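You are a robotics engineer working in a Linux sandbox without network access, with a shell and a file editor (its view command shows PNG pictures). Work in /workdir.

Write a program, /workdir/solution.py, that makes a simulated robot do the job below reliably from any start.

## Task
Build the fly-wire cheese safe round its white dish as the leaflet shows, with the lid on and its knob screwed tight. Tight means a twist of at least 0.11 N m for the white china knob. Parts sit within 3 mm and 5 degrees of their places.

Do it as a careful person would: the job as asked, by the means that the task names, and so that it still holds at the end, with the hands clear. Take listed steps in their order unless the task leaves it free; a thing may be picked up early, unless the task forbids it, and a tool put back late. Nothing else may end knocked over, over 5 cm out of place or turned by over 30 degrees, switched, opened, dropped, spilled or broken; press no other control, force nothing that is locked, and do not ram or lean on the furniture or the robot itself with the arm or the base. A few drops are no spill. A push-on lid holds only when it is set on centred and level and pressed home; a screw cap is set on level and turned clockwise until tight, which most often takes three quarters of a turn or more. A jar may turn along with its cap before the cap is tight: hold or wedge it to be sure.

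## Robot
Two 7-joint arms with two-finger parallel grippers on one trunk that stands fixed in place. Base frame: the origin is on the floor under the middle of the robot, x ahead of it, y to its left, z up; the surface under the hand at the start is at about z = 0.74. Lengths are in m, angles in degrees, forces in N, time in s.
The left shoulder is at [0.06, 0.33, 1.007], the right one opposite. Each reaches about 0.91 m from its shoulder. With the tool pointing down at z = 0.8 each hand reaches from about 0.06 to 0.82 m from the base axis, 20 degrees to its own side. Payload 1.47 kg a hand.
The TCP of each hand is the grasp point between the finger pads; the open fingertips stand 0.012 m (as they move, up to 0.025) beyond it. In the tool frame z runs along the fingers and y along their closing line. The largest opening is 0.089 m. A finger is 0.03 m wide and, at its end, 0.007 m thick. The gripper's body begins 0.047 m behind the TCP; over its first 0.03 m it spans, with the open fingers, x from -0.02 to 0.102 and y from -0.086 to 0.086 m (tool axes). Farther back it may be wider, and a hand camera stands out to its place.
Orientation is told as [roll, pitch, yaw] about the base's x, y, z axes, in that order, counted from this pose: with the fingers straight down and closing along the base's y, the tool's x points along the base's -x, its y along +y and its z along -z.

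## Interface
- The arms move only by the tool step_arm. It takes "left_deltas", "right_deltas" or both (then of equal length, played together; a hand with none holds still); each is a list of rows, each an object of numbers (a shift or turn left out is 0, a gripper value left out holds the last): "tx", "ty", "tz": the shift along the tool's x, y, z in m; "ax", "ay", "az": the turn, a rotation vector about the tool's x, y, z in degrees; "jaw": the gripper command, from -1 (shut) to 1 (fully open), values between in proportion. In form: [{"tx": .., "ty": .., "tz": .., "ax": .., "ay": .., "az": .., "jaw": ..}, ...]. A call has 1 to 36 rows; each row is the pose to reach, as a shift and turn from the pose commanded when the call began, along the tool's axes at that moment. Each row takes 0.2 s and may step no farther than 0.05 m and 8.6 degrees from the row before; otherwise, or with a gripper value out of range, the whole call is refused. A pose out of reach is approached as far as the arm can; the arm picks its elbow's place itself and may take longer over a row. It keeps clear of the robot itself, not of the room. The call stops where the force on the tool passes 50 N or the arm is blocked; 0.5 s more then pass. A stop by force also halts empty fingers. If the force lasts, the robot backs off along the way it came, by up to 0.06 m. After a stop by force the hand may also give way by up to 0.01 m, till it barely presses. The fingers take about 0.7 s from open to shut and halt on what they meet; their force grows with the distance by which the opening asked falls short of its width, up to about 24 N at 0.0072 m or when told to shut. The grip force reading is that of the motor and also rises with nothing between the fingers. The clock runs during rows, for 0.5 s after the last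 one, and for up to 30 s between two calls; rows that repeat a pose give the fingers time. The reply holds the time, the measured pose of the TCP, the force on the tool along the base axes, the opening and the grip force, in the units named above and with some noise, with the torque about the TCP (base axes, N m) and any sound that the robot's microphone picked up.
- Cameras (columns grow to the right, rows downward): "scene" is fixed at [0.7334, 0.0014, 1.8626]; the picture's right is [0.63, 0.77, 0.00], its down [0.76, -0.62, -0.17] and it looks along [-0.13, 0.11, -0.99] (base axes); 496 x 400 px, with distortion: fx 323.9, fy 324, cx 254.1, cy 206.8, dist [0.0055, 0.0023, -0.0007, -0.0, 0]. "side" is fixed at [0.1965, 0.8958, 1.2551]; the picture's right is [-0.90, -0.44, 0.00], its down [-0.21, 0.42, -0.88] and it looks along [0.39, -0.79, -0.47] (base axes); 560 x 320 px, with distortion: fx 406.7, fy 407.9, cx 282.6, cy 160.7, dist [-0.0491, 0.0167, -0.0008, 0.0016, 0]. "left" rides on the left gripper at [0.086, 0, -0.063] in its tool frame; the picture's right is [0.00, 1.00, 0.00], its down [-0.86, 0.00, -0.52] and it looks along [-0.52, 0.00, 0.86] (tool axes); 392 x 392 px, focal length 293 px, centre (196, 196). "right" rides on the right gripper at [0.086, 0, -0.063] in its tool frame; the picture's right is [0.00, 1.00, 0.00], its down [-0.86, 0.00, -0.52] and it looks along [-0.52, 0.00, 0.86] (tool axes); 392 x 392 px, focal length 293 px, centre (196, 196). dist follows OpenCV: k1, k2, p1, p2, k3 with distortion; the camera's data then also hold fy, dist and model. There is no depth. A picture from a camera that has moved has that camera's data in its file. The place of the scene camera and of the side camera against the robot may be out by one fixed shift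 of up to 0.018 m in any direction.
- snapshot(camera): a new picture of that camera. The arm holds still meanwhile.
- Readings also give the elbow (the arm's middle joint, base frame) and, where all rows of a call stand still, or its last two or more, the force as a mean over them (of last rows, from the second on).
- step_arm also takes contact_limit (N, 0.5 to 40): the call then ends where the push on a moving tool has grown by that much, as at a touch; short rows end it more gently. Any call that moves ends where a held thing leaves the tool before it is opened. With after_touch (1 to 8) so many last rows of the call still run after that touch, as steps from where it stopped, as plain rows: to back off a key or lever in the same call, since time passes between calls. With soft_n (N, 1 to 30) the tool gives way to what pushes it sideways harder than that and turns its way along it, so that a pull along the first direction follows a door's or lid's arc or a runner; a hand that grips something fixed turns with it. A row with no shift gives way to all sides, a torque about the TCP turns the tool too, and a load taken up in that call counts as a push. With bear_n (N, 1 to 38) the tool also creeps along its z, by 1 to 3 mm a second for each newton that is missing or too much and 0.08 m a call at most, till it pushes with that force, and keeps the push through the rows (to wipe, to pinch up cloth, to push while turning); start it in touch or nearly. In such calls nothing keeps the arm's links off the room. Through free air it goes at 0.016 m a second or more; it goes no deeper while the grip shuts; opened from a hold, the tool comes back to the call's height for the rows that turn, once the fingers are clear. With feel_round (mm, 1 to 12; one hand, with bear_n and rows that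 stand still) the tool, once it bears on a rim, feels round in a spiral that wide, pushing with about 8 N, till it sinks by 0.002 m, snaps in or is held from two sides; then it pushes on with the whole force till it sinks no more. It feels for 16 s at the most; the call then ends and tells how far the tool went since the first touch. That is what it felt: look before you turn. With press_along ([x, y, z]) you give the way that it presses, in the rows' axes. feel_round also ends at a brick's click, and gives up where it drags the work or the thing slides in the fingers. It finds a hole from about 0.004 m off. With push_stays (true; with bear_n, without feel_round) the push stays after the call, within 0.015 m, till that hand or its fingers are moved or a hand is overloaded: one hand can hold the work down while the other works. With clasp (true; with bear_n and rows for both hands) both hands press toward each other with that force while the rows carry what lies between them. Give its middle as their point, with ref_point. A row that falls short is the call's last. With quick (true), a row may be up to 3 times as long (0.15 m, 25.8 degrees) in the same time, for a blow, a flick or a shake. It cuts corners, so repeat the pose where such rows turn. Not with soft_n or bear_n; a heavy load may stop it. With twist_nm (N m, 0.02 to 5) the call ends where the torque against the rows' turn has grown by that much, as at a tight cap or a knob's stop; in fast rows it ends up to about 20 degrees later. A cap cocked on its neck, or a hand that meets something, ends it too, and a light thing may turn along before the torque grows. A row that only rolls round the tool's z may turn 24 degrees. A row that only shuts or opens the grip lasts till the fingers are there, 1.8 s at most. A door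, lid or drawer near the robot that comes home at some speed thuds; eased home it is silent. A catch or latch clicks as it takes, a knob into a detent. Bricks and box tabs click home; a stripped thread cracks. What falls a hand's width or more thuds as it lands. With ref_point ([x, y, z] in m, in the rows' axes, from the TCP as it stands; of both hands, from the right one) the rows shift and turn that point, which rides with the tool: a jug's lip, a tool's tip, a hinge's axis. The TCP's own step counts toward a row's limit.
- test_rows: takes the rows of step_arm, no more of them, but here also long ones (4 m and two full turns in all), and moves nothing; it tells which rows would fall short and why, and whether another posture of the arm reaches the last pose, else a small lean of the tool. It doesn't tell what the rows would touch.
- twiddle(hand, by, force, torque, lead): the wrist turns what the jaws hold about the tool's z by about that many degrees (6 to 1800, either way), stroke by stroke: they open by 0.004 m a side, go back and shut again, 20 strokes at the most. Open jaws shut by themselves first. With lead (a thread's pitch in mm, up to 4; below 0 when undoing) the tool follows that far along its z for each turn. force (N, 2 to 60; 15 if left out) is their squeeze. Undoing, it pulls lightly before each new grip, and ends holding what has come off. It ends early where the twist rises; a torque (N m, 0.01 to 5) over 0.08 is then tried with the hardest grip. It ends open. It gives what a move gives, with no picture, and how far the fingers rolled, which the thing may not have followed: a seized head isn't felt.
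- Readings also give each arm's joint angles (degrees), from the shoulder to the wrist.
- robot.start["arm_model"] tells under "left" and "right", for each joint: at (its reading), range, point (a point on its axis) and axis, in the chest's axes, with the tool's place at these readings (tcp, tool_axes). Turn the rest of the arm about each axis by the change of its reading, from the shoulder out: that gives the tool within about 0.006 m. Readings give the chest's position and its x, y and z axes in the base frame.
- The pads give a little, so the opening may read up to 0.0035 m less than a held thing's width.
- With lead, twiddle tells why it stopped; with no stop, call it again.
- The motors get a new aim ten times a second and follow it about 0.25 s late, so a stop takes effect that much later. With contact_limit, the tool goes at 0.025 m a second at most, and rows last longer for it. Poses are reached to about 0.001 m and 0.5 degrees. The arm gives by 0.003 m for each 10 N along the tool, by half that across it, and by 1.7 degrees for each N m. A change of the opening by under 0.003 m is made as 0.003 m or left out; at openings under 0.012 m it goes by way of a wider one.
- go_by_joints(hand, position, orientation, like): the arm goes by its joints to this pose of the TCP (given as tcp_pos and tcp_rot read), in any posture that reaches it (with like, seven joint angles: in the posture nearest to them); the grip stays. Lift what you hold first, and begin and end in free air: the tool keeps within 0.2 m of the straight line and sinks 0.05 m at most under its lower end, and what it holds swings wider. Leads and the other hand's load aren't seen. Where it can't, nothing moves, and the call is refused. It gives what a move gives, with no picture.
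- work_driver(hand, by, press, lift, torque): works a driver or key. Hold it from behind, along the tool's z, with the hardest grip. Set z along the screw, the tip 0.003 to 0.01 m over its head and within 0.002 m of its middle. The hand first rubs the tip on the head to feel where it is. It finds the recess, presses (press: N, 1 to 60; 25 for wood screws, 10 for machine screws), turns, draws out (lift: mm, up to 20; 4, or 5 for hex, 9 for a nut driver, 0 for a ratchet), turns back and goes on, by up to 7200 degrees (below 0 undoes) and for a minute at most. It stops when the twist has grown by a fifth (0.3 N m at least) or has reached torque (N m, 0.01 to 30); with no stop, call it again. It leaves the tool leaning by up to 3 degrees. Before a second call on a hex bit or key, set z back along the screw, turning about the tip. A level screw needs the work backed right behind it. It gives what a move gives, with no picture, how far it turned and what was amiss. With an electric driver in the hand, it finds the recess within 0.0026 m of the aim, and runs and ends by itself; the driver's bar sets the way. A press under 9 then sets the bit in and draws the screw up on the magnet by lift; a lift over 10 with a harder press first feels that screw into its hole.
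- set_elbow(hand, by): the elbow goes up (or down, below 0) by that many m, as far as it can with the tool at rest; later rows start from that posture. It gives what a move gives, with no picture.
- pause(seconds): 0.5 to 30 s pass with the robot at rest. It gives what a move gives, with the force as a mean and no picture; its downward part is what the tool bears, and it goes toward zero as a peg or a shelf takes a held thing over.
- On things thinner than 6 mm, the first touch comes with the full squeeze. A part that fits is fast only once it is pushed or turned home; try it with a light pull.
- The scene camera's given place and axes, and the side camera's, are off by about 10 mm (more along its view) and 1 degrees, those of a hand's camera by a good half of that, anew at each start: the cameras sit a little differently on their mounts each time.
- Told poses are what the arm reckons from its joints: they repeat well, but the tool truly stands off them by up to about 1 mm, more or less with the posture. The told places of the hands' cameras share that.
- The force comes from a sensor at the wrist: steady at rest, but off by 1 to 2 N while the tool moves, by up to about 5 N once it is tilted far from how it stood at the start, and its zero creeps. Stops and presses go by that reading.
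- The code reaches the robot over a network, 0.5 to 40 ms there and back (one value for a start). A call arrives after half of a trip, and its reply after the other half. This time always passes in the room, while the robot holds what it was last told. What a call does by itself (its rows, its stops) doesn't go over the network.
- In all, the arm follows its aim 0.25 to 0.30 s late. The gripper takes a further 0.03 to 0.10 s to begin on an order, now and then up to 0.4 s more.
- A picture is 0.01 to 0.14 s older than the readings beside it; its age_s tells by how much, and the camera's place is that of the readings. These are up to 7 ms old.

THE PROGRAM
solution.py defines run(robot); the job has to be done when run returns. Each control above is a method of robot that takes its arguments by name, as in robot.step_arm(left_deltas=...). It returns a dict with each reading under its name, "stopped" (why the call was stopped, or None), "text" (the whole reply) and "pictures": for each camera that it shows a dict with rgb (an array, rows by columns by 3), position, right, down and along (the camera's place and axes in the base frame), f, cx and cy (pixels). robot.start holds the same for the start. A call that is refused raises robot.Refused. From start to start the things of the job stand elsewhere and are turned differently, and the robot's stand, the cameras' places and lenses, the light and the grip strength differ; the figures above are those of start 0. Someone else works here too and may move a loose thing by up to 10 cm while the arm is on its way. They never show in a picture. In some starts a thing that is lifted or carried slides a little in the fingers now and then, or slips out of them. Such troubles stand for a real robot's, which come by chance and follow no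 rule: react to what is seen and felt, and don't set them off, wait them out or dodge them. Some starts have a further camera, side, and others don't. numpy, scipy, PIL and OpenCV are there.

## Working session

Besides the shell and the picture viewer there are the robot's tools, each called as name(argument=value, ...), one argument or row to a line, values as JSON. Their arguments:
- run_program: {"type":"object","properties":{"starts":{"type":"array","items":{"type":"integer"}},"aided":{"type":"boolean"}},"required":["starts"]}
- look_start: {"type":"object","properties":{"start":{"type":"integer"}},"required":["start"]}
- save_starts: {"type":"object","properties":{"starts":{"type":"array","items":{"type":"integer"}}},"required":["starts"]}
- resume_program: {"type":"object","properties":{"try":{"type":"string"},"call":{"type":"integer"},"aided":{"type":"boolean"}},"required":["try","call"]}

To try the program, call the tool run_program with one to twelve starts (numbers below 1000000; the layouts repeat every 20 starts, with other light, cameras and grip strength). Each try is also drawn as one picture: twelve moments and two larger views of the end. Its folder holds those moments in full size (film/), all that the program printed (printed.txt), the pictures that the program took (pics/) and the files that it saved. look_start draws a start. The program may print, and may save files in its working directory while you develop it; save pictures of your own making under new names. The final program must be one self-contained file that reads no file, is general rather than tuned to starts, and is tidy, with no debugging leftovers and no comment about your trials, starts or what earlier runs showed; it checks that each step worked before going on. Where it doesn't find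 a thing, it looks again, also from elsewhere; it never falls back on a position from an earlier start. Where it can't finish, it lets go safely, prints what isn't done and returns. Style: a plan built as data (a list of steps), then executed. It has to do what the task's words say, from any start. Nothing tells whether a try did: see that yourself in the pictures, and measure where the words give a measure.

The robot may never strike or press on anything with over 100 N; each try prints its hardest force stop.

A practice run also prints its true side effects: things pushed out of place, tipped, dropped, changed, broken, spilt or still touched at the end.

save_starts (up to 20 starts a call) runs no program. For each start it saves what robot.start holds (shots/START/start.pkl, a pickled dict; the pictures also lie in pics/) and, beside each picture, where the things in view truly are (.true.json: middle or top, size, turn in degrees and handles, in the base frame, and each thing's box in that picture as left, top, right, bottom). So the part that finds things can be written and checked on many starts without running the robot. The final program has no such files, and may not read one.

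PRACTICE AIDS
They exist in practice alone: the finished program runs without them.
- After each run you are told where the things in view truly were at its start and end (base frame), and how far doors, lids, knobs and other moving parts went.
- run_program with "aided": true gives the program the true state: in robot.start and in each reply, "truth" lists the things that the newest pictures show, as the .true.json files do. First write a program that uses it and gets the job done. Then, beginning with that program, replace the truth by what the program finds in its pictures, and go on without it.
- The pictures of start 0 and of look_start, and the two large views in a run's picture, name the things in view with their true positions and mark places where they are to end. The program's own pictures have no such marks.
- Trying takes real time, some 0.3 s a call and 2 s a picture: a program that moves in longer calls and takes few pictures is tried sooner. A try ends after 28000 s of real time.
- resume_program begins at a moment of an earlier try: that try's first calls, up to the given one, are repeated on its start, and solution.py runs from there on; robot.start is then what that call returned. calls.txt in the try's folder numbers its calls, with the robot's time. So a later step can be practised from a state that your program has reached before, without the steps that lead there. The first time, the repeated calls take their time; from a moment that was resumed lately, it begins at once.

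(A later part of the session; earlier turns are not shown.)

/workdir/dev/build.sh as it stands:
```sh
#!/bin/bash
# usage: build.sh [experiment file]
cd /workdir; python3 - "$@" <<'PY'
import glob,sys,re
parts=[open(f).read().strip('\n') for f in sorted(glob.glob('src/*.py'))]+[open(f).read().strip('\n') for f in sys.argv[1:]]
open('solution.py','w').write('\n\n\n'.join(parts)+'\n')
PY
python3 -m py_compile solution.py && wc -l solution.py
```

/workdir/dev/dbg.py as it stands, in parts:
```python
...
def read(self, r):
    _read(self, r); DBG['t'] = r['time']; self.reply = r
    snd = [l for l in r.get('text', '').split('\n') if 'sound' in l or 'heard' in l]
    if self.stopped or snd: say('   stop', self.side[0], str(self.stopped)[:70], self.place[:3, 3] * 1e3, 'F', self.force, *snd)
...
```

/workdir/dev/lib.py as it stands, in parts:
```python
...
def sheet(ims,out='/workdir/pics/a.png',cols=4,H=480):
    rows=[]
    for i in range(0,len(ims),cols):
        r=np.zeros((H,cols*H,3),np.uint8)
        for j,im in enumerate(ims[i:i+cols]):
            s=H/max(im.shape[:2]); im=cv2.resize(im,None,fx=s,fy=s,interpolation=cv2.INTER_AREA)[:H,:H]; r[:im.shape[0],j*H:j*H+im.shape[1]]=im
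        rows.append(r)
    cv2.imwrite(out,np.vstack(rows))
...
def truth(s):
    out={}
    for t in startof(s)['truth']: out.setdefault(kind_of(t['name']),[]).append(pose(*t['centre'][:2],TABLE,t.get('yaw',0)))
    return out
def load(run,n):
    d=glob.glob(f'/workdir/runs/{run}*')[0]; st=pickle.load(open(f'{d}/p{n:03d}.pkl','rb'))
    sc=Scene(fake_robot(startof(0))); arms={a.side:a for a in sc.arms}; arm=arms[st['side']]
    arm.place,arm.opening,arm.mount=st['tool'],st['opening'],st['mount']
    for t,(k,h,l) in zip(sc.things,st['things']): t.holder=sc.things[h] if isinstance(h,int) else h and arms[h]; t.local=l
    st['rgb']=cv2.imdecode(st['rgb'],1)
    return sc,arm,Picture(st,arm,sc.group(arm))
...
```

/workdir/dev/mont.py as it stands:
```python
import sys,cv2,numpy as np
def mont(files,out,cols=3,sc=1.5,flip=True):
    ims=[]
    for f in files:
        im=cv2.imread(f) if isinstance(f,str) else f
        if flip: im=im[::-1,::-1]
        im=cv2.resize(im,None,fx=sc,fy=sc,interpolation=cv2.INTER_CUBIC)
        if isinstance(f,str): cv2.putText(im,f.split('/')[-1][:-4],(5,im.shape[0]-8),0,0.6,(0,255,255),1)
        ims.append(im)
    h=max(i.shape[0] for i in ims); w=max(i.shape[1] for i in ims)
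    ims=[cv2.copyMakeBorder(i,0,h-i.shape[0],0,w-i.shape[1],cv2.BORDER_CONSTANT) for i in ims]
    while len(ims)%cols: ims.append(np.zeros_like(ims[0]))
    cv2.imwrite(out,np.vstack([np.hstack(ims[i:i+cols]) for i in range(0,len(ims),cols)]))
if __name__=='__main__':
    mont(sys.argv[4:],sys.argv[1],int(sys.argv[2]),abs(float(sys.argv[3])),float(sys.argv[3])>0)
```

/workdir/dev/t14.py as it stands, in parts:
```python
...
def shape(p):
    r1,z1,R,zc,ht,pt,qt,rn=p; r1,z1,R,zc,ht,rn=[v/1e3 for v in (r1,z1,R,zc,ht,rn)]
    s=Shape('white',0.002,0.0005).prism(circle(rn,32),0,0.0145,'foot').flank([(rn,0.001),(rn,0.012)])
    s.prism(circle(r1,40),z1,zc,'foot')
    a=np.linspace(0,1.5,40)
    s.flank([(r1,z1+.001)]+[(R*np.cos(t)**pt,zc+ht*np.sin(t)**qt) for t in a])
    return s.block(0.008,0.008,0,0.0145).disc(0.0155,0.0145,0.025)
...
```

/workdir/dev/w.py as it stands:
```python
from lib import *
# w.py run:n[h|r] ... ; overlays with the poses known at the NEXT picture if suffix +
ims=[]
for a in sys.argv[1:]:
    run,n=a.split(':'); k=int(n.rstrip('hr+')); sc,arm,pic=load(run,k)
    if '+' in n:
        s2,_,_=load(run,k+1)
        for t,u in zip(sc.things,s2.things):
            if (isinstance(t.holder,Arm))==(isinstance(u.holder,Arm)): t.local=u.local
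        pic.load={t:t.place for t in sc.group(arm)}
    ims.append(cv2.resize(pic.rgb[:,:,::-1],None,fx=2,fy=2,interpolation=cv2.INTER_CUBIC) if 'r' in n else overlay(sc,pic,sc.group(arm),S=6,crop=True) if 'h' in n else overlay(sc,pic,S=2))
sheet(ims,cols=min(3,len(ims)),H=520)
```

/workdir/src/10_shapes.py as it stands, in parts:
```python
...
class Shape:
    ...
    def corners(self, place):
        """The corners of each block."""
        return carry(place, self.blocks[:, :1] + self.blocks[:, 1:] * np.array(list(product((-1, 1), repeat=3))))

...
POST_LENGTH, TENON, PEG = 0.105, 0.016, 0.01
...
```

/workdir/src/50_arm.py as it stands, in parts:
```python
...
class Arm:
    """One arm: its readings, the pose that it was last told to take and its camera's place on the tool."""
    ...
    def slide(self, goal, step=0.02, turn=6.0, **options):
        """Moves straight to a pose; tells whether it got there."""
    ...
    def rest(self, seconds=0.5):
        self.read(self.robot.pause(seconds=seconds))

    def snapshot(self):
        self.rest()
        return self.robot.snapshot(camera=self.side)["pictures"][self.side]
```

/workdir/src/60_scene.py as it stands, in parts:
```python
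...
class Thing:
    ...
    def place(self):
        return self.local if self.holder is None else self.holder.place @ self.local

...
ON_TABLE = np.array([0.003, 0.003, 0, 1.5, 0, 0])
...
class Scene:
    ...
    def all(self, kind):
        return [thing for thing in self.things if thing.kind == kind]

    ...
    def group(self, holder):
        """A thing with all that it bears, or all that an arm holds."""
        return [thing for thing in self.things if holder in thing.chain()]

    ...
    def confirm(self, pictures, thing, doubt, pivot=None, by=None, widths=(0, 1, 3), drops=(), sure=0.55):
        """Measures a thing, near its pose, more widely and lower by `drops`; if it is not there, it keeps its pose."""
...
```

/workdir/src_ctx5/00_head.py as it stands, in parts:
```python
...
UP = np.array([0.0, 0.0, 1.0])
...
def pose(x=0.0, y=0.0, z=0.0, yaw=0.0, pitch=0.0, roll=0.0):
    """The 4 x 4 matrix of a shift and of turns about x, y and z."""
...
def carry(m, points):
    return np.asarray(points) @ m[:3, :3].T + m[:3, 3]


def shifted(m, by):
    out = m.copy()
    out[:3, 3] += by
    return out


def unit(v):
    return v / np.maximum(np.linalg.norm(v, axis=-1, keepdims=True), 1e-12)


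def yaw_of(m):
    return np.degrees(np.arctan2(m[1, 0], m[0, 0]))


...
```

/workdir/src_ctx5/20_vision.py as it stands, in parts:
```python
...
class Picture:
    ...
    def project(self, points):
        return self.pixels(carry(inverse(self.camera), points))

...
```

View /workdir/pics/a.png

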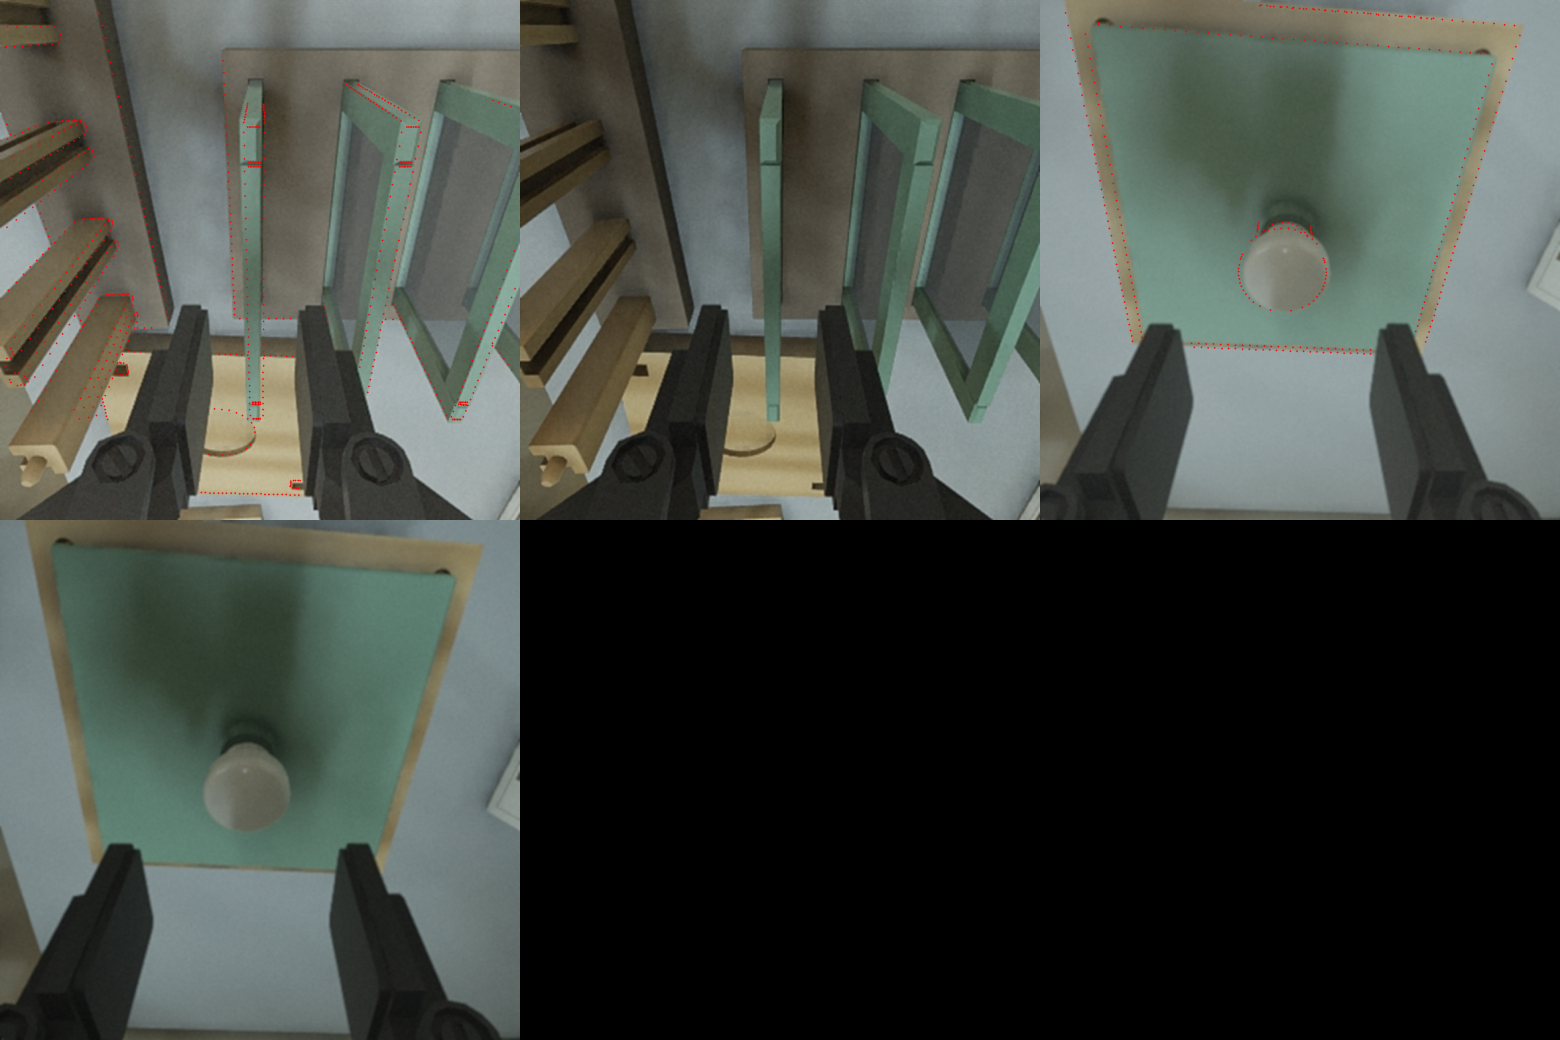

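```bash
cd /workdir && awk '/== slide panel 1/{f=1} f' runs/021_start67/log.txt | head -60 | cut -c1-150; echo; awk '/== slide panel 1/{f=1} f' runs/021_start71/log.txt | head -42 | cut -c1-150
```

```text
276 == slide panel 1 into the grooves
282    p33 panel_rack 0.58/527 [ 0.4 -0.4 -0. ] 1.0 0.4 0.3 0.6 0.7
282    p33 panel_rack 0.58/527 [ 0.4 -0.4 -0. ] 1.0 0.4 0.3 0.6 0.7
282    p33 panel_rack 0.58/527 [ 0.4 -0.4 -0. ] 1.0 0.4 0.3 0.6 0.7
287   take panel left tilt 30 w=6.0 at [584.6 175.3] q=[  1.  24.   2. 109.  36.  56.  63.]
293    p34 base 0.89/498 [-0.8  0.5 -0. ] 1.0 0.8 1.0 1.0 0.5 0.9
293    p34 base 0.89/498 [-0.8  0.5 -0. ] 1.0 0.8 1.0 1.0 0.5 0.9
293    p34 base 0.89/498 [-0.8  0.5 -0. ] 1.0 0.8 1.0 1.0 0.6 0.9
293    p34 panel@hand 0.78/142 [-0.  -0.1 -0.  -0.4  0. ]
293    p34 panel@hand 0.77/142 [-0.  -0.1 -0.  -0.4  0. ]
293    p34 panel@hand 0.77/142 [-0.  -0.1 -0.1 -0.4  0. ]
293    p34 panel@hand 0.76/145 [-0.  -4.6 -0.1 -1.1  0.1]
293    p34 panel@hand 0.50/144 [ 0.2  0.1 -0.  -5.6  0.2]
293    p34 panel@hand 0.41/151 [ 0.1  1.6  0.2  2.2 -0.1]
293    p34 base/post 0.85/204 [ 0.2 -0.1] 0.7 0.9
293    p34 base/post 0.85/204 [ 0.2 -0.1] 0.7 0.9
297    p35 panel@hand 0.77/143 [-0.1  0.2  0.1  0.1 -0. ]
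297    p35 panel@hand 0.73/142 [-0.1  0.6  0.2  0.7 -0. ]
297    p35 panel@hand 0.74/141 [-0.1  0.4  0.2  0.9 -0.1]
297    p35 panel@hand 0.71/141 [-0.1 -5.6  0.2  0.8 -0. ]
297    p35 panel@hand 0.49/115 [ 0.  -2.5  0.1  0.2  0.1]
297    p35 panel@hand 0.45/111 [ 0.1 -1.2  0.1 -0.   0.2]
297    p35 base/post 0.95/107 [ 0.2 -0. ] 0.9 1.0
297    p35 base/post 0.95/107 [ 0.2 -0. ] 0.9 1.0
300    stop l stopped in row 5 (left hand): the force on the tool changed by as much [697.2   3.3 968.2] F [-0.1  0.3  1.1]
301    stop l stopped in row 3 (left hand): the force on the tool changed by as much [696.9   3.1 968.2] F [0.  0.3 1.2]
301   lower above 104.9 err [ -0.   -0.  104.9   0.    0.2  -0.1] F [0.  0.3 1.2]
305    p36 base 0.93/500 [-0.1  0.2  0.1] 1.0 0.9 1.0 1.0 0.7 0.9
305    p36 base 0.93/500 [-0.1  0.2  0.1] 1.0 0.9 1.0 1.0 0.7 0.9
305    p36 base 0.93/500 [-0.1  0.2  0.1] 1.0 0.9 1.0 1.0 0.7 0.9
305    p36 panel@hand 0.74/142 [ 0.  -0.1 -0.1  0.1  0. ]
305    p36 panel@hand 0.74/142 [ 0.  -0.1 -0.1  0.1  0. ]
305    p36 panel@hand 0.74/142 [ 0.1 -0.1 -0.1  0.1  0. ]
305    p36 panel@hand 0.74/142 [ 0.  -6.1 -0.1  0.1  0. ]
305    p36 panel@hand 0.49/145 [ 0.1 -2.4  0.2 -4.1  0.1]
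305    p36 panel@hand 0.48/144 [ 0.  -2.5  0.1  0.8  0.1]
305    p36 base/post 0.90/202 [ 0.2 -0.1] 0.8 0.9
305    p36 base/post 0.90/202 [ 0.2 -0.1] 0.8 0.9
309    p37 panel@hand 0.74/143 [-0.1  0.1  0.1  0.   0. ]
309    p37 panel@hand 0.81/143 [-0.1  0.3  0.2  0.7 -0. ]
309    p37 panel@hand 0.82/142 [-0.1  0.3  0.2  0.7 -0.1]
309    p37 panel@hand 0.88/111 [ 0.  -5.2  0.2  1.9 -0. ]
309    p37 panel@hand 0.51/113 [ 0.  -2.2  0.1  0.1  0.1]
309    p37 panel@hand 0.44/112 [ 0.  -0.9  0.1 -0.3  0.2]
309    p37 base/post 0.96/107 [ 0.1 -0.3] 1.0 1.0
312    stop l stopped in row 5 (left hand): the force on the tool changed by as much [697.    3.2 968.3] F [-0.2  0.1  0.8]
313    stop l stopped in row 4 (left hand): the force on the tool changed by as much [697.3   3.  968.3] F [-0.1  0.3  1.2]
313   lower above 105.0 err [  0.3  -0.3 105.   -0.   -0.   -0.2] F [-0.1  0.3  1.2]
317    p38 base 0.92/498 [-0.3  0.4 -0. ] 1.0 0.8 1.0 1.0 0.7 0.9
317    p38 base 0.92/498 [-0.3  0.4 -0. ] 1.0 0.8 1.0 1.0 0.7 0.9
317    p38 base 0.92/498 [-0.3  0.4 -0. ] 1.0 0.8 1.0 1.0 0.7 0.9
317    p38 panel@hand 0.74/142 [-0.  -0.1 -0.2 -0.   0.1]
317    p38 panel@hand 0.78/139 [-0.  -1.1 -0.2  0.5  0. ]
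317    p38 panel@hand 0.74/142 [ 0.  -0.1 -0.3 -0.1  0.1]
317    p38 panel@hand 0.75/142 [-0.  -6.1 -0.2 -0.   0.1]
317    p38 panel@hand 0.47/137 [ 0.  -2.4  0.1 -4.2  0.1]
317    p38 panel@hand 0.40/145 [0.  1.5 0.1 1.9 0.1]
317    p38 base/post 0.89/201 [ 0.2 -0.2] 0.8 0.9
317    p38 base/post 0.89/201 [ 0.2 -0.2] 0.8 0.9
322    p39 panel@hand 0.71/140 [-0.   0.1  0.1  0.1 -0. ]

276 == slide panel 1 into the grooves
288    p37 panel_rack 0.57/454 [-1.1 -0.4 -0.3] 1.0 0.4 0.3 0.4 0.7
288    p37 panel_rack 0.57/454 [-1.1 -0.4 -0.3] 1.0 0.4 0.3 0.4 0.7
288    p37 panel_rack 0.58/454 [-1.1 -0.4 -0.3] 1.0 0.4 0.3 0.4 0.7
293   take panel left tilt 30 w=6.0 at [665.5 271.9] q=[ 18.  25.  -2. 109. -42.  42. -81.]
311    p38 base 0.89/473 [-0.7  0.3 -0.1] 1.0 0.9 0.9 0.9 0.8 1.0
311    p38 base 0.89/473 [-0.7  0.3 -0.1] 1.0 0.9 0.9 0.9 0.8 1.0
311    p38 base 0.89/473 [-0.7  0.3 -0.1] 1.0 0.9 0.9 0.9 0.8 1.0
311    p38 panel@hand 0.78/101 [-0.1 -0.6 -0.1  0.2  0.4]
311    p38 panel@hand 0.90/101 [-0.1 -1.7 -0.  -0.2  0.4]
311    p38 panel@hand 0.90/101 [-0.1 -1.7 -0.  -0.2  0.5]
311    p38 panel@hand 0.75/125 [-0.1 -5.4 -0.  -1.3  0.5]
311    p38 panel@hand 0.77/125 [-0.1 -9.8 -0.  -2.   0.5]
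311    p38 panel@hand 0.67/132 [ -0.1 -12.6  -0.   -3.2   0.5]
311    p38 base/post 0.89/195 [ 0.1 -0.1] 0.9 0.8
311    p38 base/post 0.89/195 [ 0.1 -0.1] 0.9 0.8
315    p39 panel@hand 0.62/74 [ 0.  -0.2  0.  -4.2  0.1]
315    p39 panel@hand 0.92/101 [ 0.  -2.   0.  -4.3  0.1]
315    p39 panel@hand 0.91/101 [ 0.  -2.   0.  -4.4  0.1]
315    p39 panel@hand 0.61/125 [ 0.  -1.9  0.  -2.2 -0. ]
315    p39 panel@hand 0.61/125 [ 0.1 -7.7  0.  -2.3 -0. ]
315    p39 panel@hand 0.48/126 [  0.1 -11.3   0.   -4.    0. ]
315    p39 base/post 0.92/94 [0.2 0. ] 0.9 0.9
315    p39 base/post 0.92/94 [0.2 0. ] 0.9 0.9
319    stop l stopped in row 10 (left hand): the force on the tool changed by as muc [702.4  29.8 958.3] F [0.1 0.3 1.8]
324    stop l stopped in row 17 (left hand): the force on the tool changed by as muc [705.4  37.3 897.8] F [0.3 3.2 1.6]
326    stop l stopped in row 6 (left hand): the force on the tool changed by as much [705.9  36.3 890. ] F [0.4 1.9 1.2]
327    stop l stopped in row 3 (left hand): the force on the tool changed by as much [704.9  35.2 888.7] F [0.9 2.  1.6]
327   lower above 28.5 err [-4.1  3.9 28.5  0.4 -1.1  0.4] F [0.9 2.  1.6]
333    p40 base 0.96/399 [ 0.2 -0.9 -0.3] 1.0 0.9 0.9 0.9 1.0
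333    p40 panel@hand 0.23/101 [0.1 0.5 0.  0.5 0.2]
333    p40 panel@hand 0.48/101 [ 0.   9.3 -0.   5.8  0.2]
333    p40 panel@hand 0.48/125 [ 0.  15.6 -0.   5.8  0.4]
333    p40 panel@hand 0.44/129 [0.  8.3 0.  3.  0.2]
333    p40 panel@hand 0.44/129 [0.1 2.2 0.  2.8 0.2]
333    p40 panel@hand 0.48/130 [ 0.1 -3.9  0.1  2.7  0.2]
333    p40 base/post 0.94/94 [0.  0.2] 0.9 0.9
333    p40 base/post 0.94/94 [0.  0.2] 0.9 0.9
337    p41 panel@hand 0.40/101 [ 0.   1.5  0.  -0.   0.1]
337    p41 panel@hand 0.51/125 [ 0.   5.2  0.  -1.9  0.1]
337    p41 panel@hand 0.49/125 [ 0.   5.2  0.1 -1.9  0.2]
337    p41 panel@hand 0.47/98 [ 0.1 -0.6  0.  -1.4  0.1]
```

```bash
cd /workdir/dev && python3 w.py 021_start67:33+ 021_start67:35+ 021_start67:35r 021_start71:37+ 021_start71:39+ 021_start71:39r
```

```text
(no output)
```

View /workdir/pics/a.png

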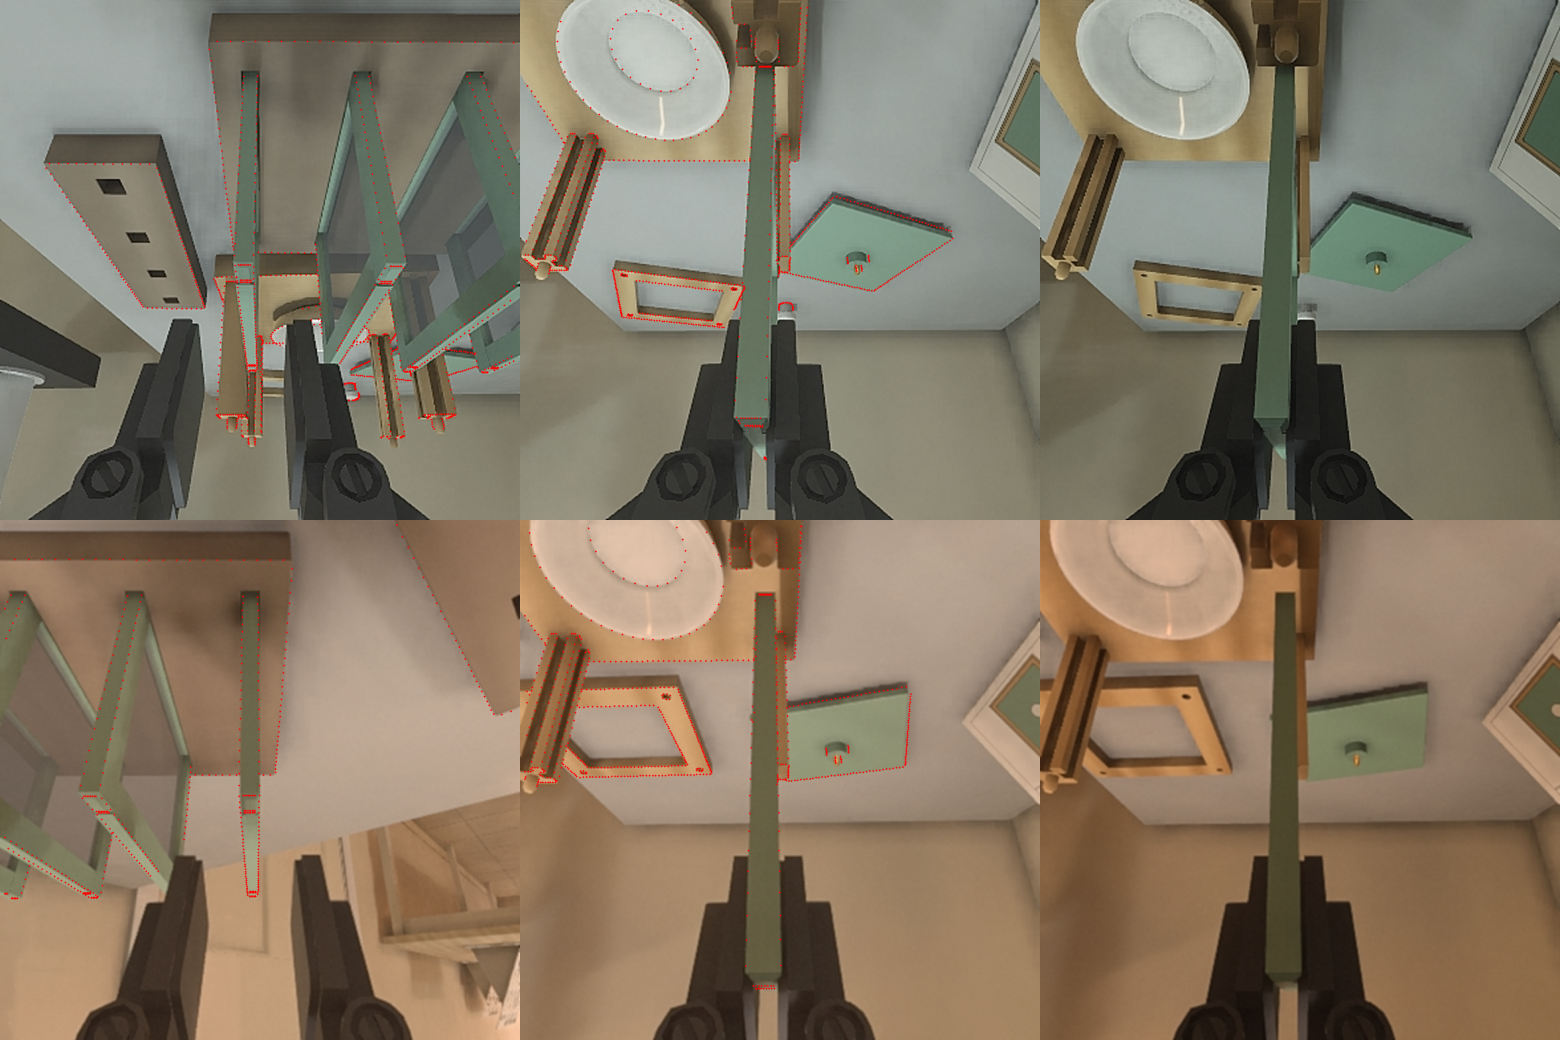

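```bash
cd /workdir && cat src/10_shapes.py
```

```text
# --------------------------------------------------------------------------------------- shapes

def rectangle(hx, hy, x=0.0, y=0.0):
    return [(x + hx, y + hy), (x - hx, y + hy), (x - hx, y - hy), (x + hx, y - hy)]


def circle(radius, sides, x=0.0, y=0.0):
    radius /= np.cos(np.pi / sides)
    return [(x + radius * np.cos(a), y + radius * np.sin(a)) for a in np.arange(sides) * 2 * np.pi / sides]


class Shape:
    """What a camera sees of a thing (edges and round flanks) and the blocks that it fills."""

    def __init__(self, colour, spacing=0.004, rounding=0.0004, hollow=False, smooth=False):
        self.colour, self.spacing, self.rounding, self.hollow, self.smooth = colour, spacing, rounding, hollow, smooth
        self.edges = np.zeros((0, 4, 3))
        self.flanks = np.zeros((0, 4))
        self.blocks = np.zeros((0, 2, 3))

    def edge(self, a, b, face, other):
        """An edge between two faces, each given as its normal times its width."""
        a, b = np.array(a, float), np.array(b, float)
        length = np.linalg.norm(b - a)
        count = max(1, int(round((length - 0.002) / self.spacing)))
        rows = [[a + (b - a) * (0.5 + ((i + 0.5) / count - 0.5) * (1 - 0.002 / length)), unit(b - a), face, other]
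                for i in range(count)]
        self.edges = np.concatenate([self.edges, rows])
        return self

    def mark(self, a, b, face):
        """A line that shows wherever one face does."""
        return self.edge(a, b, face, face)

    def prism(self, outline, low, high, parts="top", brim=0.02):
        """Edges of an upright prism; a clockwise outline makes a hole."""
        corners = np.c_[outline, np.zeros(len(outline))]
        sides = np.roll(corners, -1, 0) - corners
        normals = unit(np.cross(sides, UP))
        for i, (corner, side, normal) in enumerate(zip(corners, sides, normals)):
            if "top" in parts:
                self.edge(corner + high * UP, corner + side + high * UP, brim * UP, normal * (high - low))
            if "foot" in parts:
                self.edge(corner + low * UP, corner + side + low * UP, -brim * UP, normal * (high - low))
            if "sides" in parts and np.cross(sides[i - 1], side)[2] > 0:
                self.edge(corner + low * UP, corner + high * UP, normal * np.linalg.norm(side),
                          normals[i - 1] * np.linalg.norm(sides[i - 1]))
        return self

    def flank(self, profile):
        """A surface of revolution from (radius, height) points, foot first."""
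        rows = []
        for (r0, z0), (r1, z1) in zip(profile, profile[1:]):
            count = max(1, int(np.hypot(r1 - r0, z1 - z0) / 0.0015))
            rows += [[r0 + (r1 - r0) * t, z0 + (z1 - z0) * t, *unit(np.array([z1 - z0, r0 - r1]))]
                     for t in (np.arange(count) + 0.5) / count]
        self.flanks = np.concatenate([self.flanks, rows])
        return self

    def block(self, hx, hy, low, high, x=0.0, y=0.0):
        self.blocks = np.concatenate([self.blocks, [[[x, y, (low + high) / 2], [hx, hy, (high - low) / 2]]]])
        return self

    def disc(self, radius, low, high):
        for angle in np.radians([20, 45, 70]):
            self.block(radius * np.cos(angle), radius * np.sin(angle), low, high)
        return self

    def corners(self, place):
        """The corners of each block."""
        return carry(place, self.blocks[:, :1] + self.blocks[:, 1:] * np.array(list(product((-1, 1), repeat=3))))

    def skeleton(self):
        """Points along the edges of the blocks."""
        grids = [np.array(list(product(*[spread(-h, h, 0.012) for h in half]))) for _, half in self.blocks]
        return np.concatenate([middle + grid[np.isclose(np.abs(grid), half).sum(1) >= 2]
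                               for (middle, half), grid in zip(self.blocks, grids)])

    def outline(self, eye, focal):
        """Points and directions of the lines that show to an eye given in the shape's frame."""
        point, along, face, other = self.edges.transpose(1, 0, 2)
        view = unit(eye - point)
        slant = np.linalg.norm(np.cross(along, view), axis=1)
        scale = focal / np.linalg.norm(eye - point, axis=1) / np.maximum(slant, 0.05)
        widths = np.array([(face * view).sum(1), (other * view).sum(1)]) * scale
        shown = (widths > 2.5).any(0) & ~((widths > 0.5) & (widths < 2.5)).any(0) & (slant > 0.15)
        if self.smooth:
            shown = (widths.prod(0) < 0) & (slant > 0.15)
        corner = (unit(face) + unit(other)) / (1 + (unit(face) * unit(other)).sum(1, keepdims=True))
        across = unit(np.cross(along, view))
        across *= np.sign((across * corner).sum(1, keepdims=True))
        bulge = np.where((widths > 0).all(0)[:, None], unit(corner), across)
        points, ways = [(point + self.rounding * (bulge - corner))[shown]], [along[shown]]
        radius, height, out, up = self.flanks.T
        cosine = (radius - up * (eye[2] - height) / np.maximum(out, 1e-6)) / max(np.hypot(*eye[:2]), 1e-6)
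        for sign in (-1, 1):
            angle = np.arctan2(eye[1], eye[0]) + sign * np.arccos(np.clip(cosine, -1, 1))
            point = np.c_[radius * np.cos(angle), radius * np.sin(angle), height]
            normal = np.c_[out * np.cos(angle), out * np.sin(angle), up]
            points.append(point[np.abs(cosine) < 1])
            ways.append(unit(np.cross(normal, eye - point))[np.abs(cosine) < 1])
        return np.concatenate(points), np.concatenate(ways)


BASE_TOP, RECESS_DEPTH, RECESS_RADIUS, PITCH = 0.022, 0.006, 0.0305, 0.072
POST_LENGTH, TENON, PEG = 0.105, 0.016, 0.01
PANEL_HALF, PANEL_HEIGHT, BEVEL = 0.0665, 0.104, 0.00135
FRAME_TOP, PLUG, PLATE_TOP, BOSS_TOP, STUD_TOP = 0.014, 0.007, 0.015, 0.027, 0.039
DISH_RADIUS, DISH_TOP = 0.0472, 0.0282
CORNERS = [(-PITCH, -PITCH), (PITCH, -PITCH), (PITCH, PITCH), (-PITCH, PITCH)]
RACK_ENTRY = 0.016
SLOTS = {"post": [pose(x, 0, 0.022) for x in (-0.081, -0.027, 0.027, 0.081)],
         "panel": [pose(0, y, 0.006) for y in (-0.069, -0.023, 0.023, 0.069)]}


def make_shapes():
    base = Shape("oak").prism(rectangle(0.09, 0.09), 0, BASE_TOP).block(0.09, 0.09, 0, BASE_TOP)
    base.prism(circle(RECESS_RADIUS, 32)[::-1], BASE_TOP - RECESS_DEPTH, BASE_TOP)
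    frame = Shape("oak").prism(rectangle(0.085, 0.085), 0, FRAME_TOP).prism(rectangle(0.06, 0.06)[::-1], 0, FRAME_TOP)
    for x, y in CORNERS:
        base.spacing = 0.002
        base.prism(rectangle(0.0062, 0.0062, x, y)[::-1], 0, BASE_TOP)
        frame.prism(circle(0.0038, 8, x, y)[::-1], 0, FRAME_TOP)
    for side in (-0.0725, 0.0725):
        frame.block(0.085, 0.0125, 0, FRAME_TOP, y=side).block(0.0125, 0.085, 0, FRAME_TOP, x=side)

    half, groove, floor = 0.01, 0.0036, 0.005
    section = [(-half, -half), (half, -half), (half, -groove), (floor, -groove), (floor, groove), (half, groove),
               (half, half), (groove, half), (groove, floor), (-groove, floor), (-groove, half), (-half, half)]
    post = Shape("oak", 0.0015, 0.0002).prism(section, 0, POST_LENGTH, "top foot")
    post.prism(rectangle(0.0058, 0.0058), -TENON, 0, "foot")
    post.spacing = 0.006
    post.prism(section, 0, POST_LENGTH, "sides").block(half, half, 0, POST_LENGTH)
    post.flank([(0.0035, POST_LENGTH + 0.001), (0.0035, POST_LENGTH + 0.007), (0.002, POST_LENGTH + PEG)])
    post.block(0.003, 0.003, POST_LENGTH, POST_LENGTH + PEG).block(0.0058, 0.0058, -TENON, 0)

    thick = 0.003
    panel = Shape("green", 0.004, 0.0008).block(PANEL_HALF, thick, 0, PANEL_HEIGHT)
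    for y in (-thick, thick):
        for z, up in ((0, -1), (PANEL_HEIGHT, 1)):
            panel.edge((-PANEL_HALF, y, z), (PANEL_HALF, y, z), 2 * thick * up * UP, (0, 30 * y, 0))
    panel.prism(rectangle(PANEL_HALF, thick), 0, PANEL_HEIGHT, "sides")
    for sign in (-1, 1):
        panel.spacing = 0.0005
        for x in (PANEL_HALF - BEVEL, 0.05475, 0.0534):
            panel.mark((sign * x, -thick, PANEL_HEIGHT), (sign * x, thick, PANEL_HEIGHT), 0.1 * UP)
        panel.spacing = 0.00015
        panel.mark((sign * PANEL_HALF, -thick, BEVEL), (sign * PANEL_HALF, thick, BEVEL), (sign * 0.1, 0, 0))

    lid = Shape("green", 0.004, 0.0015, smooth=True).prism(rectangle(0.075, 0.075), PLUG, PLATE_TOP, "top foot")
    lid.flank([(0.012, PLATE_TOP + 0.001), (0.012, BOSS_TOP - 0.001)])
    lid.flank([(0.003, BOSS_TOP + 0.001), (0.003, STUD_TOP - 0.002)])
    lid.block(0.075, 0.075, PLUG, PLATE_TOP).block(0.059, 0.059, 0, PLUG)
    lid.block(0.009, 0.009, PLATE_TOP, BOSS_TOP).block(0.002, 0.002, BOSS_TOP, STUD_TOP)

    dish = Shape("white", rounding=0, hollow=True).prism(circle(DISH_RADIUS, 48), 0.008, DISH_TOP)
    dish.prism(circle(0.0253, 24), -0.02, 0.0064)
    dish.block(0.021, 0.021, 0, 0.008).disc(DISH_RADIUS - 0.001, 0.008, DISH_TOP)

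    knob = Shape("white", 0.002, 0.0005).prism(circle(0.0109, 32), 0, 0.0145, "foot")
    knob.prism(circle(0.016, 40), 0.0157, 0.0214, "foot").flank([(0.0109, 0.001), (0.0109, 0.012)])
    dome = [(0.0163 * np.cos(a) ** 0.68, 0.0214 + 0.008 * np.sin(a) ** 0.92) for a in np.linspace(0, 1.5, 40)]
    knob.flank([(0.016, 0.0167)] + dome).block(0.008, 0.008, 0, 0.0145).disc(0.0155, 0.0145, 0.025)

    post_rack = Shape("brown", 0.005).prism(rectangle(0.1, 0.03), 0, 0.022).block(0.1, 0.03, 0, 0.022)
    panel_rack = Shape("brown", 0.005).prism(rectangle(0.08, 0.085), 0, 0.02).block(0.08, 0.085, 0, 0.02)
    leaflet = Shape("paper")
    for height in np.arange(0.01, 0.27, 0.02):
        leaflet.block(0.0075, 0.21, height - 0.01, height + 0.01, x=0.7 * height)
    return dict(base=base, frame=frame, post=post, panel=panel, lid=lid, dish=dish, knob=knob,
                post_rack=post_rack, panel_rack=panel_rack, leaflet=leaflet)


SHAPES = make_shapes()
WIDEST = 0.0887


def fingertip(opening):
    """How far the fingertips stand beyond the TCP."""
    return np.interp(opening, [0, 0.012, 0.025, 0.04, 0.06, 0.075, WIDEST],
                     [0.0245, 0.0253, 0.0253, 0.0242, 0.0213, 0.0174, 0.0123])


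def finger_shape(opening):
    """The two fingers, in the tool's frame."""
    shape, tip, half = Shape("black", 0.0015, 0), fingertip(opening), opening / 2
    for sign in (-1, 1):
        inner, outer, inward = sign * half, sign * (half + 0.0069), (0, -sign * 0.03, 0)
        shape.edge((-0.014, inner, tip - 0.036), (-0.014, inner, tip - 0.005), inward, (-0.03, 0, 0))
        shape.edge((-0.01, inner, tip - 0.002), (0.01, inner, tip - 0.002), inward, 0.03 * UP)
        shape.edge((0.0165, outer, tip - 0.016), (0.0165, outer, tip - 0.004), (0.03, 0, 0), (0, sign * 0.03, 0))
        shape.block(0.0168, 0.0042, tip - 0.046, tip + 0.002, y=sign * (half + 0.0034))
        shape.block(0.012, 0.004, tip - 0.05, tip - 0.004, y=sign * (half + 0.01))
        shape.block(0.02, 0.014, tip - 0.065, tip - 0.042, y=sign * (half + 0.016))
    return shape
```

```bash
cd /workdir && python3 - <<'E'
import pickle
r=pickle.load(open('runs/014_start7/start.pkl','rb'))
for t in r['truth'][:4]: print(t)
E
grep -n "" runs/021_start67/calls.txt | sed -n '178,215p' | cut -c1-150; ls runs/021_start67 | head -5; ls dev
```

```text
{'name': 'oak safe base', 'centre': [0.682, -0.052, 0.751], 'size': [0.18, 0.18, 0.022], 'yaw': -92.0, 'tilt': 0, 'foot_top_z': [0.74, 0.762]}
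{'name': 'grooved corner post', 'centre': [0.503, 0.18, 0.811], 'size': [0.02, 0.02, 0.131], 'yaw': -96.0, 'tilt': 0, 'foot_top_z': [0.746, 0.877]}
{'name': 'fly-wire panel', 'centre': [0.583, 0.174, 0.798], 'size': [0.133, 0.006, 0.104], 'yaw': -96.0, 'tilt': 0, 'foot_top_z': [0.746, 0.85]}
{'name': 'grooved corner post', 'centre': [0.497, 0.126, 0.811], 'size': [0.02, 0.02, 0.131], 'yaw': -6.0, 'tilt': 0, 'foot_top_z': [0.746, 0.877]}
178:178 280.7 s go_by_joints
179:179 281.8 s pause
180:180 281.8 s snapshot
181:181 283.0 s step_arm
182:182 285.7 s step_arm
183:183 286.9 s step_arm
184:184 288.7 s step_arm
185:185 290.2 s go_by_joints
186:186 291.7 s go_by_joints
187:187 292.7 s pause
188:188 292.8 s snapshot
189:189 294.9 s step_arm
190:190 296.2 s step_arm
191:191 297.3 s pause
192:192 297.3 s snapshot
193:193 298.4 s step_arm
194:194 300.0 s step_arm
195:195 301.2 s step_arm
196:196 302.8 s step_arm
197:197 304.0 s go_by_joints
198:198 305.0 s pause
199:199 305.1 s snapshot
200:200 307.2 s step_arm
201:201 308.3 s step_arm
202:202 309.4 s pause
203:203 309.4 s snapshot
204:204 310.5 s step_arm
205:205 312.0 s step_arm
206:206 313.2 s step_arm
207:207 314.8 s step_arm
208:208 316.1 s go_by_joints
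209:209 317.1 s pause
210:210 317.1 s snapshot
211:211 319.2 s step_arm
212:212 320.6 s step_arm
213:213 321.7 s pause
214:214 321.7 s snapshot
215:215 322.9 s step_arm
calls.txt
film
film.png
log.txt
p001.pkl
build.sh
bundle.pkl
c1.py
c2.py
c3.py
c4.py
c5.py
cal3.pkl
dbg.py
ed.py
expA.py
expB.py
expC.py
expD.py
expE.py
expF.py
expG.py
expS.py
exphead.py
explib.py
fm.pkl
joint.pkl
lib.py
m1.py
m1.txt
m2.py
m2.txt
m3.py
m3.txt
m4.py
m5.py
m6.py
meas.py
mock.py
mont.py
mount3.pkl
plotlay.py
pr.sh
scenes.pkl
slips.py
t.py
t10.py
t11.py
t12.py
t13.py
t14.py
t15.py
t16.py
t17.py
t18.py
t19.py
t2.py
t3.py
t4.py
t5.py
t6.py
t7.py
t8.py
t9.py
t_kin.py
v.py
w.py
z.py
z2.py
```

```bash
cd /workdir && cat > dev/expH.py <<'E'
def run(robot):
    arm = Arm(robot, "left"); np.set_printoptions(precision=1, suppress=True, linewidth=200)
    home = arm.place.copy(); arm.aim = home
    long = unit(home[:3, 0] * (1, 1, 0)); across = home[:3, 1]
    print('long', long, 'across', across, home[:3, 3] * 1e3)
    for dx, dy in [(0, 0), (1.5, 0), (-1.5, 0), (0, 1.5), (0, -1.5), (3, 0), (-3, 0)]:
        at = shifted(home, (dx * long + dy * across) * 1e-3)
        arm.slide(at); arm.rest(); f0, t0 = arm.force, arm.torque
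        ok = arm.slide(shifted(at, -0.009 * UP), 0.002, contact_limit=3)
        z = (arm.place - at)[2, 3] * 1e3
        arm.rest(); f, t = arm.force - f0, arm.torque - t0
        print(dx, dy, ok, f"z {z:.1f} F", np.array([f @ long, f @ across, f[2]]), 'T mNm', np.array([t @ long, t @ across, t[2]]) * 1e3, (arm.stopped or '')[:200])
        arm.slide(at, 0.004)
    cv2.imwrite('end.png', arm.snapshot()['rgb'][:, :, ::-1])
E
dev/build.sh dev/expH.py
```

```text
1597 solution.py
```

resume_program(
  try="021_start67",
  call=193,
)

```text
start 67: the program ran to its end; ended at 335 s after 37 calls; force stops 0; side effects: cs panel0 is still touched; picture: runs/022_start67/film.png
truly, at the start (base frame, m): oak safe base middle [0.682, -0.052, 0.751], turned -92.0 degrees; grooved corner post middle [0.503, 0.18, 0.811], turned -96.0 degrees; fly-wire panel middle [0.583, 0.174, 0.798], turned -96.0 degrees; grooved corner post middle [0.497, 0.126, 0.811], turned -6.0 degrees; fly-wire panel middle [0.629, 0.169, 0.798], turned -96.0 degrees; grooved corner post middle [0.492, 0.072, 0.811], turned -96.0 degrees; fly-wire panel middle [0.675, 0.164, 0.798], turned -96.0 degrees; grooved corner post middle [0.486, 0.019, 0.811], turned 174.0 degrees; fly-wire panel middle [0.721, 0.159, 0.798], turned -96.0 degrees; white cheese dish middle [0.768, 0.368, 0.754], turned -4.0 degrees; square top frame middle [0.533, -0.421, 0.747], turned 72.0 degrees; green safe lid middle [0.778, -0.285, 0.759], turned -115.0 degrees; white china knob middle [0.693, -0.466, 0.754], turned -178.0 degrees; post rack middle [0.494, 0.099, 0.751], turned -96.0 degrees; panel rack middle [0.652, 0.167, 0.75], turned -96.0 degrees
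truly, at the end (base frame, m): oak safe base middle [0.623, -0.03, 0.751], turned -92.0 degrees; grooved corner post middle [0.693, -0.105, 0.812], turned 88.0 degrees; fly-wire panel middle [0.694, -0.035, 0.921], turned -92.0 degrees; grooved corner post middle [0.697, 0.04, 0.811], turned 88.0 degrees; fly-wire panel middle [0.629, 0.169, 0.798], turned -96.0 degrees; grooved corner post middle [0.549, -0.1, 0.811], turned -2.0 degrees; fly-wire panel middle [0.675, 0.164, 0.798], turned -96.0 degrees; grooved corner post middle [0.554, 0.044, 0.811], turned -92.0 degrees; fly-wire panel middle [0.721, 0.159, 0.798], turned -96.0 degrees; white cheese dish middle [0.622, -0.03, 0.77], turned -6.0 degrees; square top frame middle [0.533, -0.421, 0.747], turned 72.0 degrees; green safe lid middle [0.778, -0.285, 0.759], turned -115.0 degrees; white china knob middle [0.693, -0.466, 0.754], turned -178.0 degrees; living room light switch middle [0.55, -0.587, 1.15], slid to -0.0 (shut 0.0, open 0.003); panel rack middle [0.652, 0.167, 0.75], turned -96.0 degrees; cheese safe leaflet middle [0.935, 0.064, 0.873], turned -84.0 degrees
truly, parts that move: living room light switch slides from 0 (shut) to 3 (open) mm: -0 at the start, -0 to -0 on the way, -0 at the end
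long [ 0.  1. -0.] across [ 1. -0.  0.] [696.1   3.  971. ]
0 0 False z -2.7 F [0.  0.1 0.5] T mNm [  0.   0. -10.] 
1.5 0 False z -2.6 F [-0.1  0.1  0.5] T mNm [ 0.6 20.   0. ] 
-1.5 0 False z -2.6 F [-0.3  0.2  0.6] T mNm [  1.6  50.  -10. ] 
0 1.5 False z -2.6 F [0.  0.1 0.3] T mNm [-10.3  -9.7   0. ] 
0 -1.5 False z -2.7 F [-0.1  0.1  0.6] T mNm [-9.1 30.3  0. ] 
3 0 False z -2.5 F [0.  0.1 0.6] T mNm [10.  -0.3  0. ] 
-3 0 False z -2.3 F [ 0.4 -0.1  1.7] T mNm [  -5.  -159.9    0. ]
```

```bash
cd /workdir && awk '/== stand post 2/{f=1} /== stand post 3/{f=0} f' runs/021_start67/log.txt | cut -c1-130 | uniq -f1 | head -40; grep -hE "^[0-9]+ +p[0-9]+ post " runs/02[01]_start*/log.txt | awk '{print $2,$4,NF}' | head -12
```

```text
139 == stand post 2 in the base
148    p18 post_rack 0.89/326 [-0.4 -1.3 -0.1] 1.0 0.9 0.7 0.9
148    p18 post_rack 0.88/326 [-0.4 -1.3 -0.1] 1.0 0.9 0.7 0.9
148    p18 post 0.92/119 [ 0.2  0.1 -0.5]
148    p18 post 0.86/102 [ 0.1 -0.2 -0.7]
148    p18 post 0.93/102 [-0.2 -0.  -0.6]
148    p18 post 0.88/132 [-0.   0.2 -0.2]
153   take post left tilt 20 w=20.0 at [497.8 125.5] q=[ 12.   9.   7. 127.  28.  43.  82.]
163    p19 base 0.83/84 [ 1.9 -0.6  0. ] 1.0 0.3
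163    p19 base 0.85/84 [ 1.9 -0.6  0. ] 1.0 0.3
163    p19 post@hand 0.78/92 [ 0.1 -0.1 -0.8  0.   0.7 -0.1]
163    p19 post@hand 0.78/92 [ 0.  -0.1 -6.8  0.   0.7 -0.1]
163    p19 post@hand 0.50/98 [-0.1 -0.1  2.9  0.   2.3 -0.2]
163    p19 post@hand 0.54/100 [ 0.1 -0.   1.8  0.   0.8 -0.1]
163    p19 base/base 1.00/65 [-0. -0.]
167    p20 post@hand 0.87/92 [ 0.1 -0.  -0.  -0.  -0.1 -0. ]
167    p20 post@hand 0.87/92 [ 0.2  0.  -0.  -0.  -0.2 -0. ]
167    p20 post@hand 0.87/92 [ 0.1 -0.  -6.  -0.  -0.1 -0. ]
167    p20 post@hand 0.62/92 [ 0.  -0.1  1.8  0.   0.6 -0.1]
167    p20 post@hand 0.61/92 [ 0.2 -0.  -1.2  0.1 -0.5 -0. ]
167    p20 base/base 0.93/60 [-0.1 -0. ]
172    stop l stopped in row 4 (left hand): the force on the tool changed by as much [696.8  40.3 861.1] F [-0.2  0.1  0.5]
172   lower above 0.7 err [-0.4  0.1  0.7  0.1  0.  -0.2] F [-0.2  0.1  0.5]
174   insert 
176    p21 base 0.84/202 [ 0.1  0.2 -0.2] 1.0 0.3 0.9 0.2
176    p21 post 0.93/114 [ 0.8  0.   0.7 -0.2  0.1  0.1]
176    p21 post 0.93/114 [ 0.9  0.   0.9 -0.2  0.2  0.1]
176   check_seated 
p14 0.99/130 7
p14 0.94/131 7
p14 0.92/104 8
p14 0.97/104 8
p18 0.96/125 11
p19 0.91/103 7
p19 0.97/113 7
p19 0.88/112 7
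p19 0.80/102 8
p20 0.95/92 7
p20 0.83/92 8
p20 0.63/110 8
```

```bash
cd /workdir/dev && ls ../runs | sed 's/_start.*//' | uniq -c | tail -9 && cat > g1.py <<'E'
from lib import *
import re,os
def groove_cases():
    out=[]
    for d in sorted(glob.glob('/workdir/runs/0[12]*_start*')):
        if not os.path.exists(d+'/log.txt') or not os.path.exists(d+'/p001.pkl') or int(d.split('/')[-1][:3])<18: continue
        L=open(d+'/log.txt').read().split('\n'); s=int(d.split('start')[-1]); last=None
        for l in L:
            m=re.match(r'\d+ +p(\d+) post_rack',l)
            if m: last=int(m.group(1))
            m=re.match(r'\d+ +take post .* at \[ *([-\d.]+) +([-\d.]+) *\]',l)
            if m and last: out.append((d.split('/')[-1],last,s,np.array([float(m.group(1)),float(m.group(2))])*1e-3)); last=None
    return out
def get(case):
    run,n,s,xy=case; sc,arm,pic=load(run,n)
    post=min(sc.all('post'),key=lambda t:np.linalg.norm(t.place[:2,3]-xy))
    sc.confirm([pic],post.root,ON_TABLE,sure=0.3)
    T=min(truth(s%20)['post'],key=lambda p:np.linalg.norm((p-post.place)[:2,3]))
    k=round((yaw_of(T)-yaw_of(post.place))/90); post.local=post.local@pose(yaw=90*k)
    return sc,arm,pic,post
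if __name__=='__main__':
    C=groove_cases(); print(len(C)); ims=[]
    for c in [c for c in C if c[0] in ('021_start67','021_start71','021_start66')]:
        sc,arm,pic,post=get(c); px=pic.project(post.shape.corners(post.place)[0]); top=pic.project(carry(post.place,[0,0,POST_LENGTH]))
        M=np.array([[4,0,200-4*top[0]],[0,4,300-4*top[1]]],float); ims.append(cv2.warpAffine(pic.rgb[:,:,::-1],M,(400,400),flags=cv2.INTER_CUBIC))
    sheet(ims,H=330)
E
python3 g1.py
```

```text
     10 014
     10 015
      1 016
      3 017
     12 018
      6 019
      8 020
     10 021
      1 022
132
```

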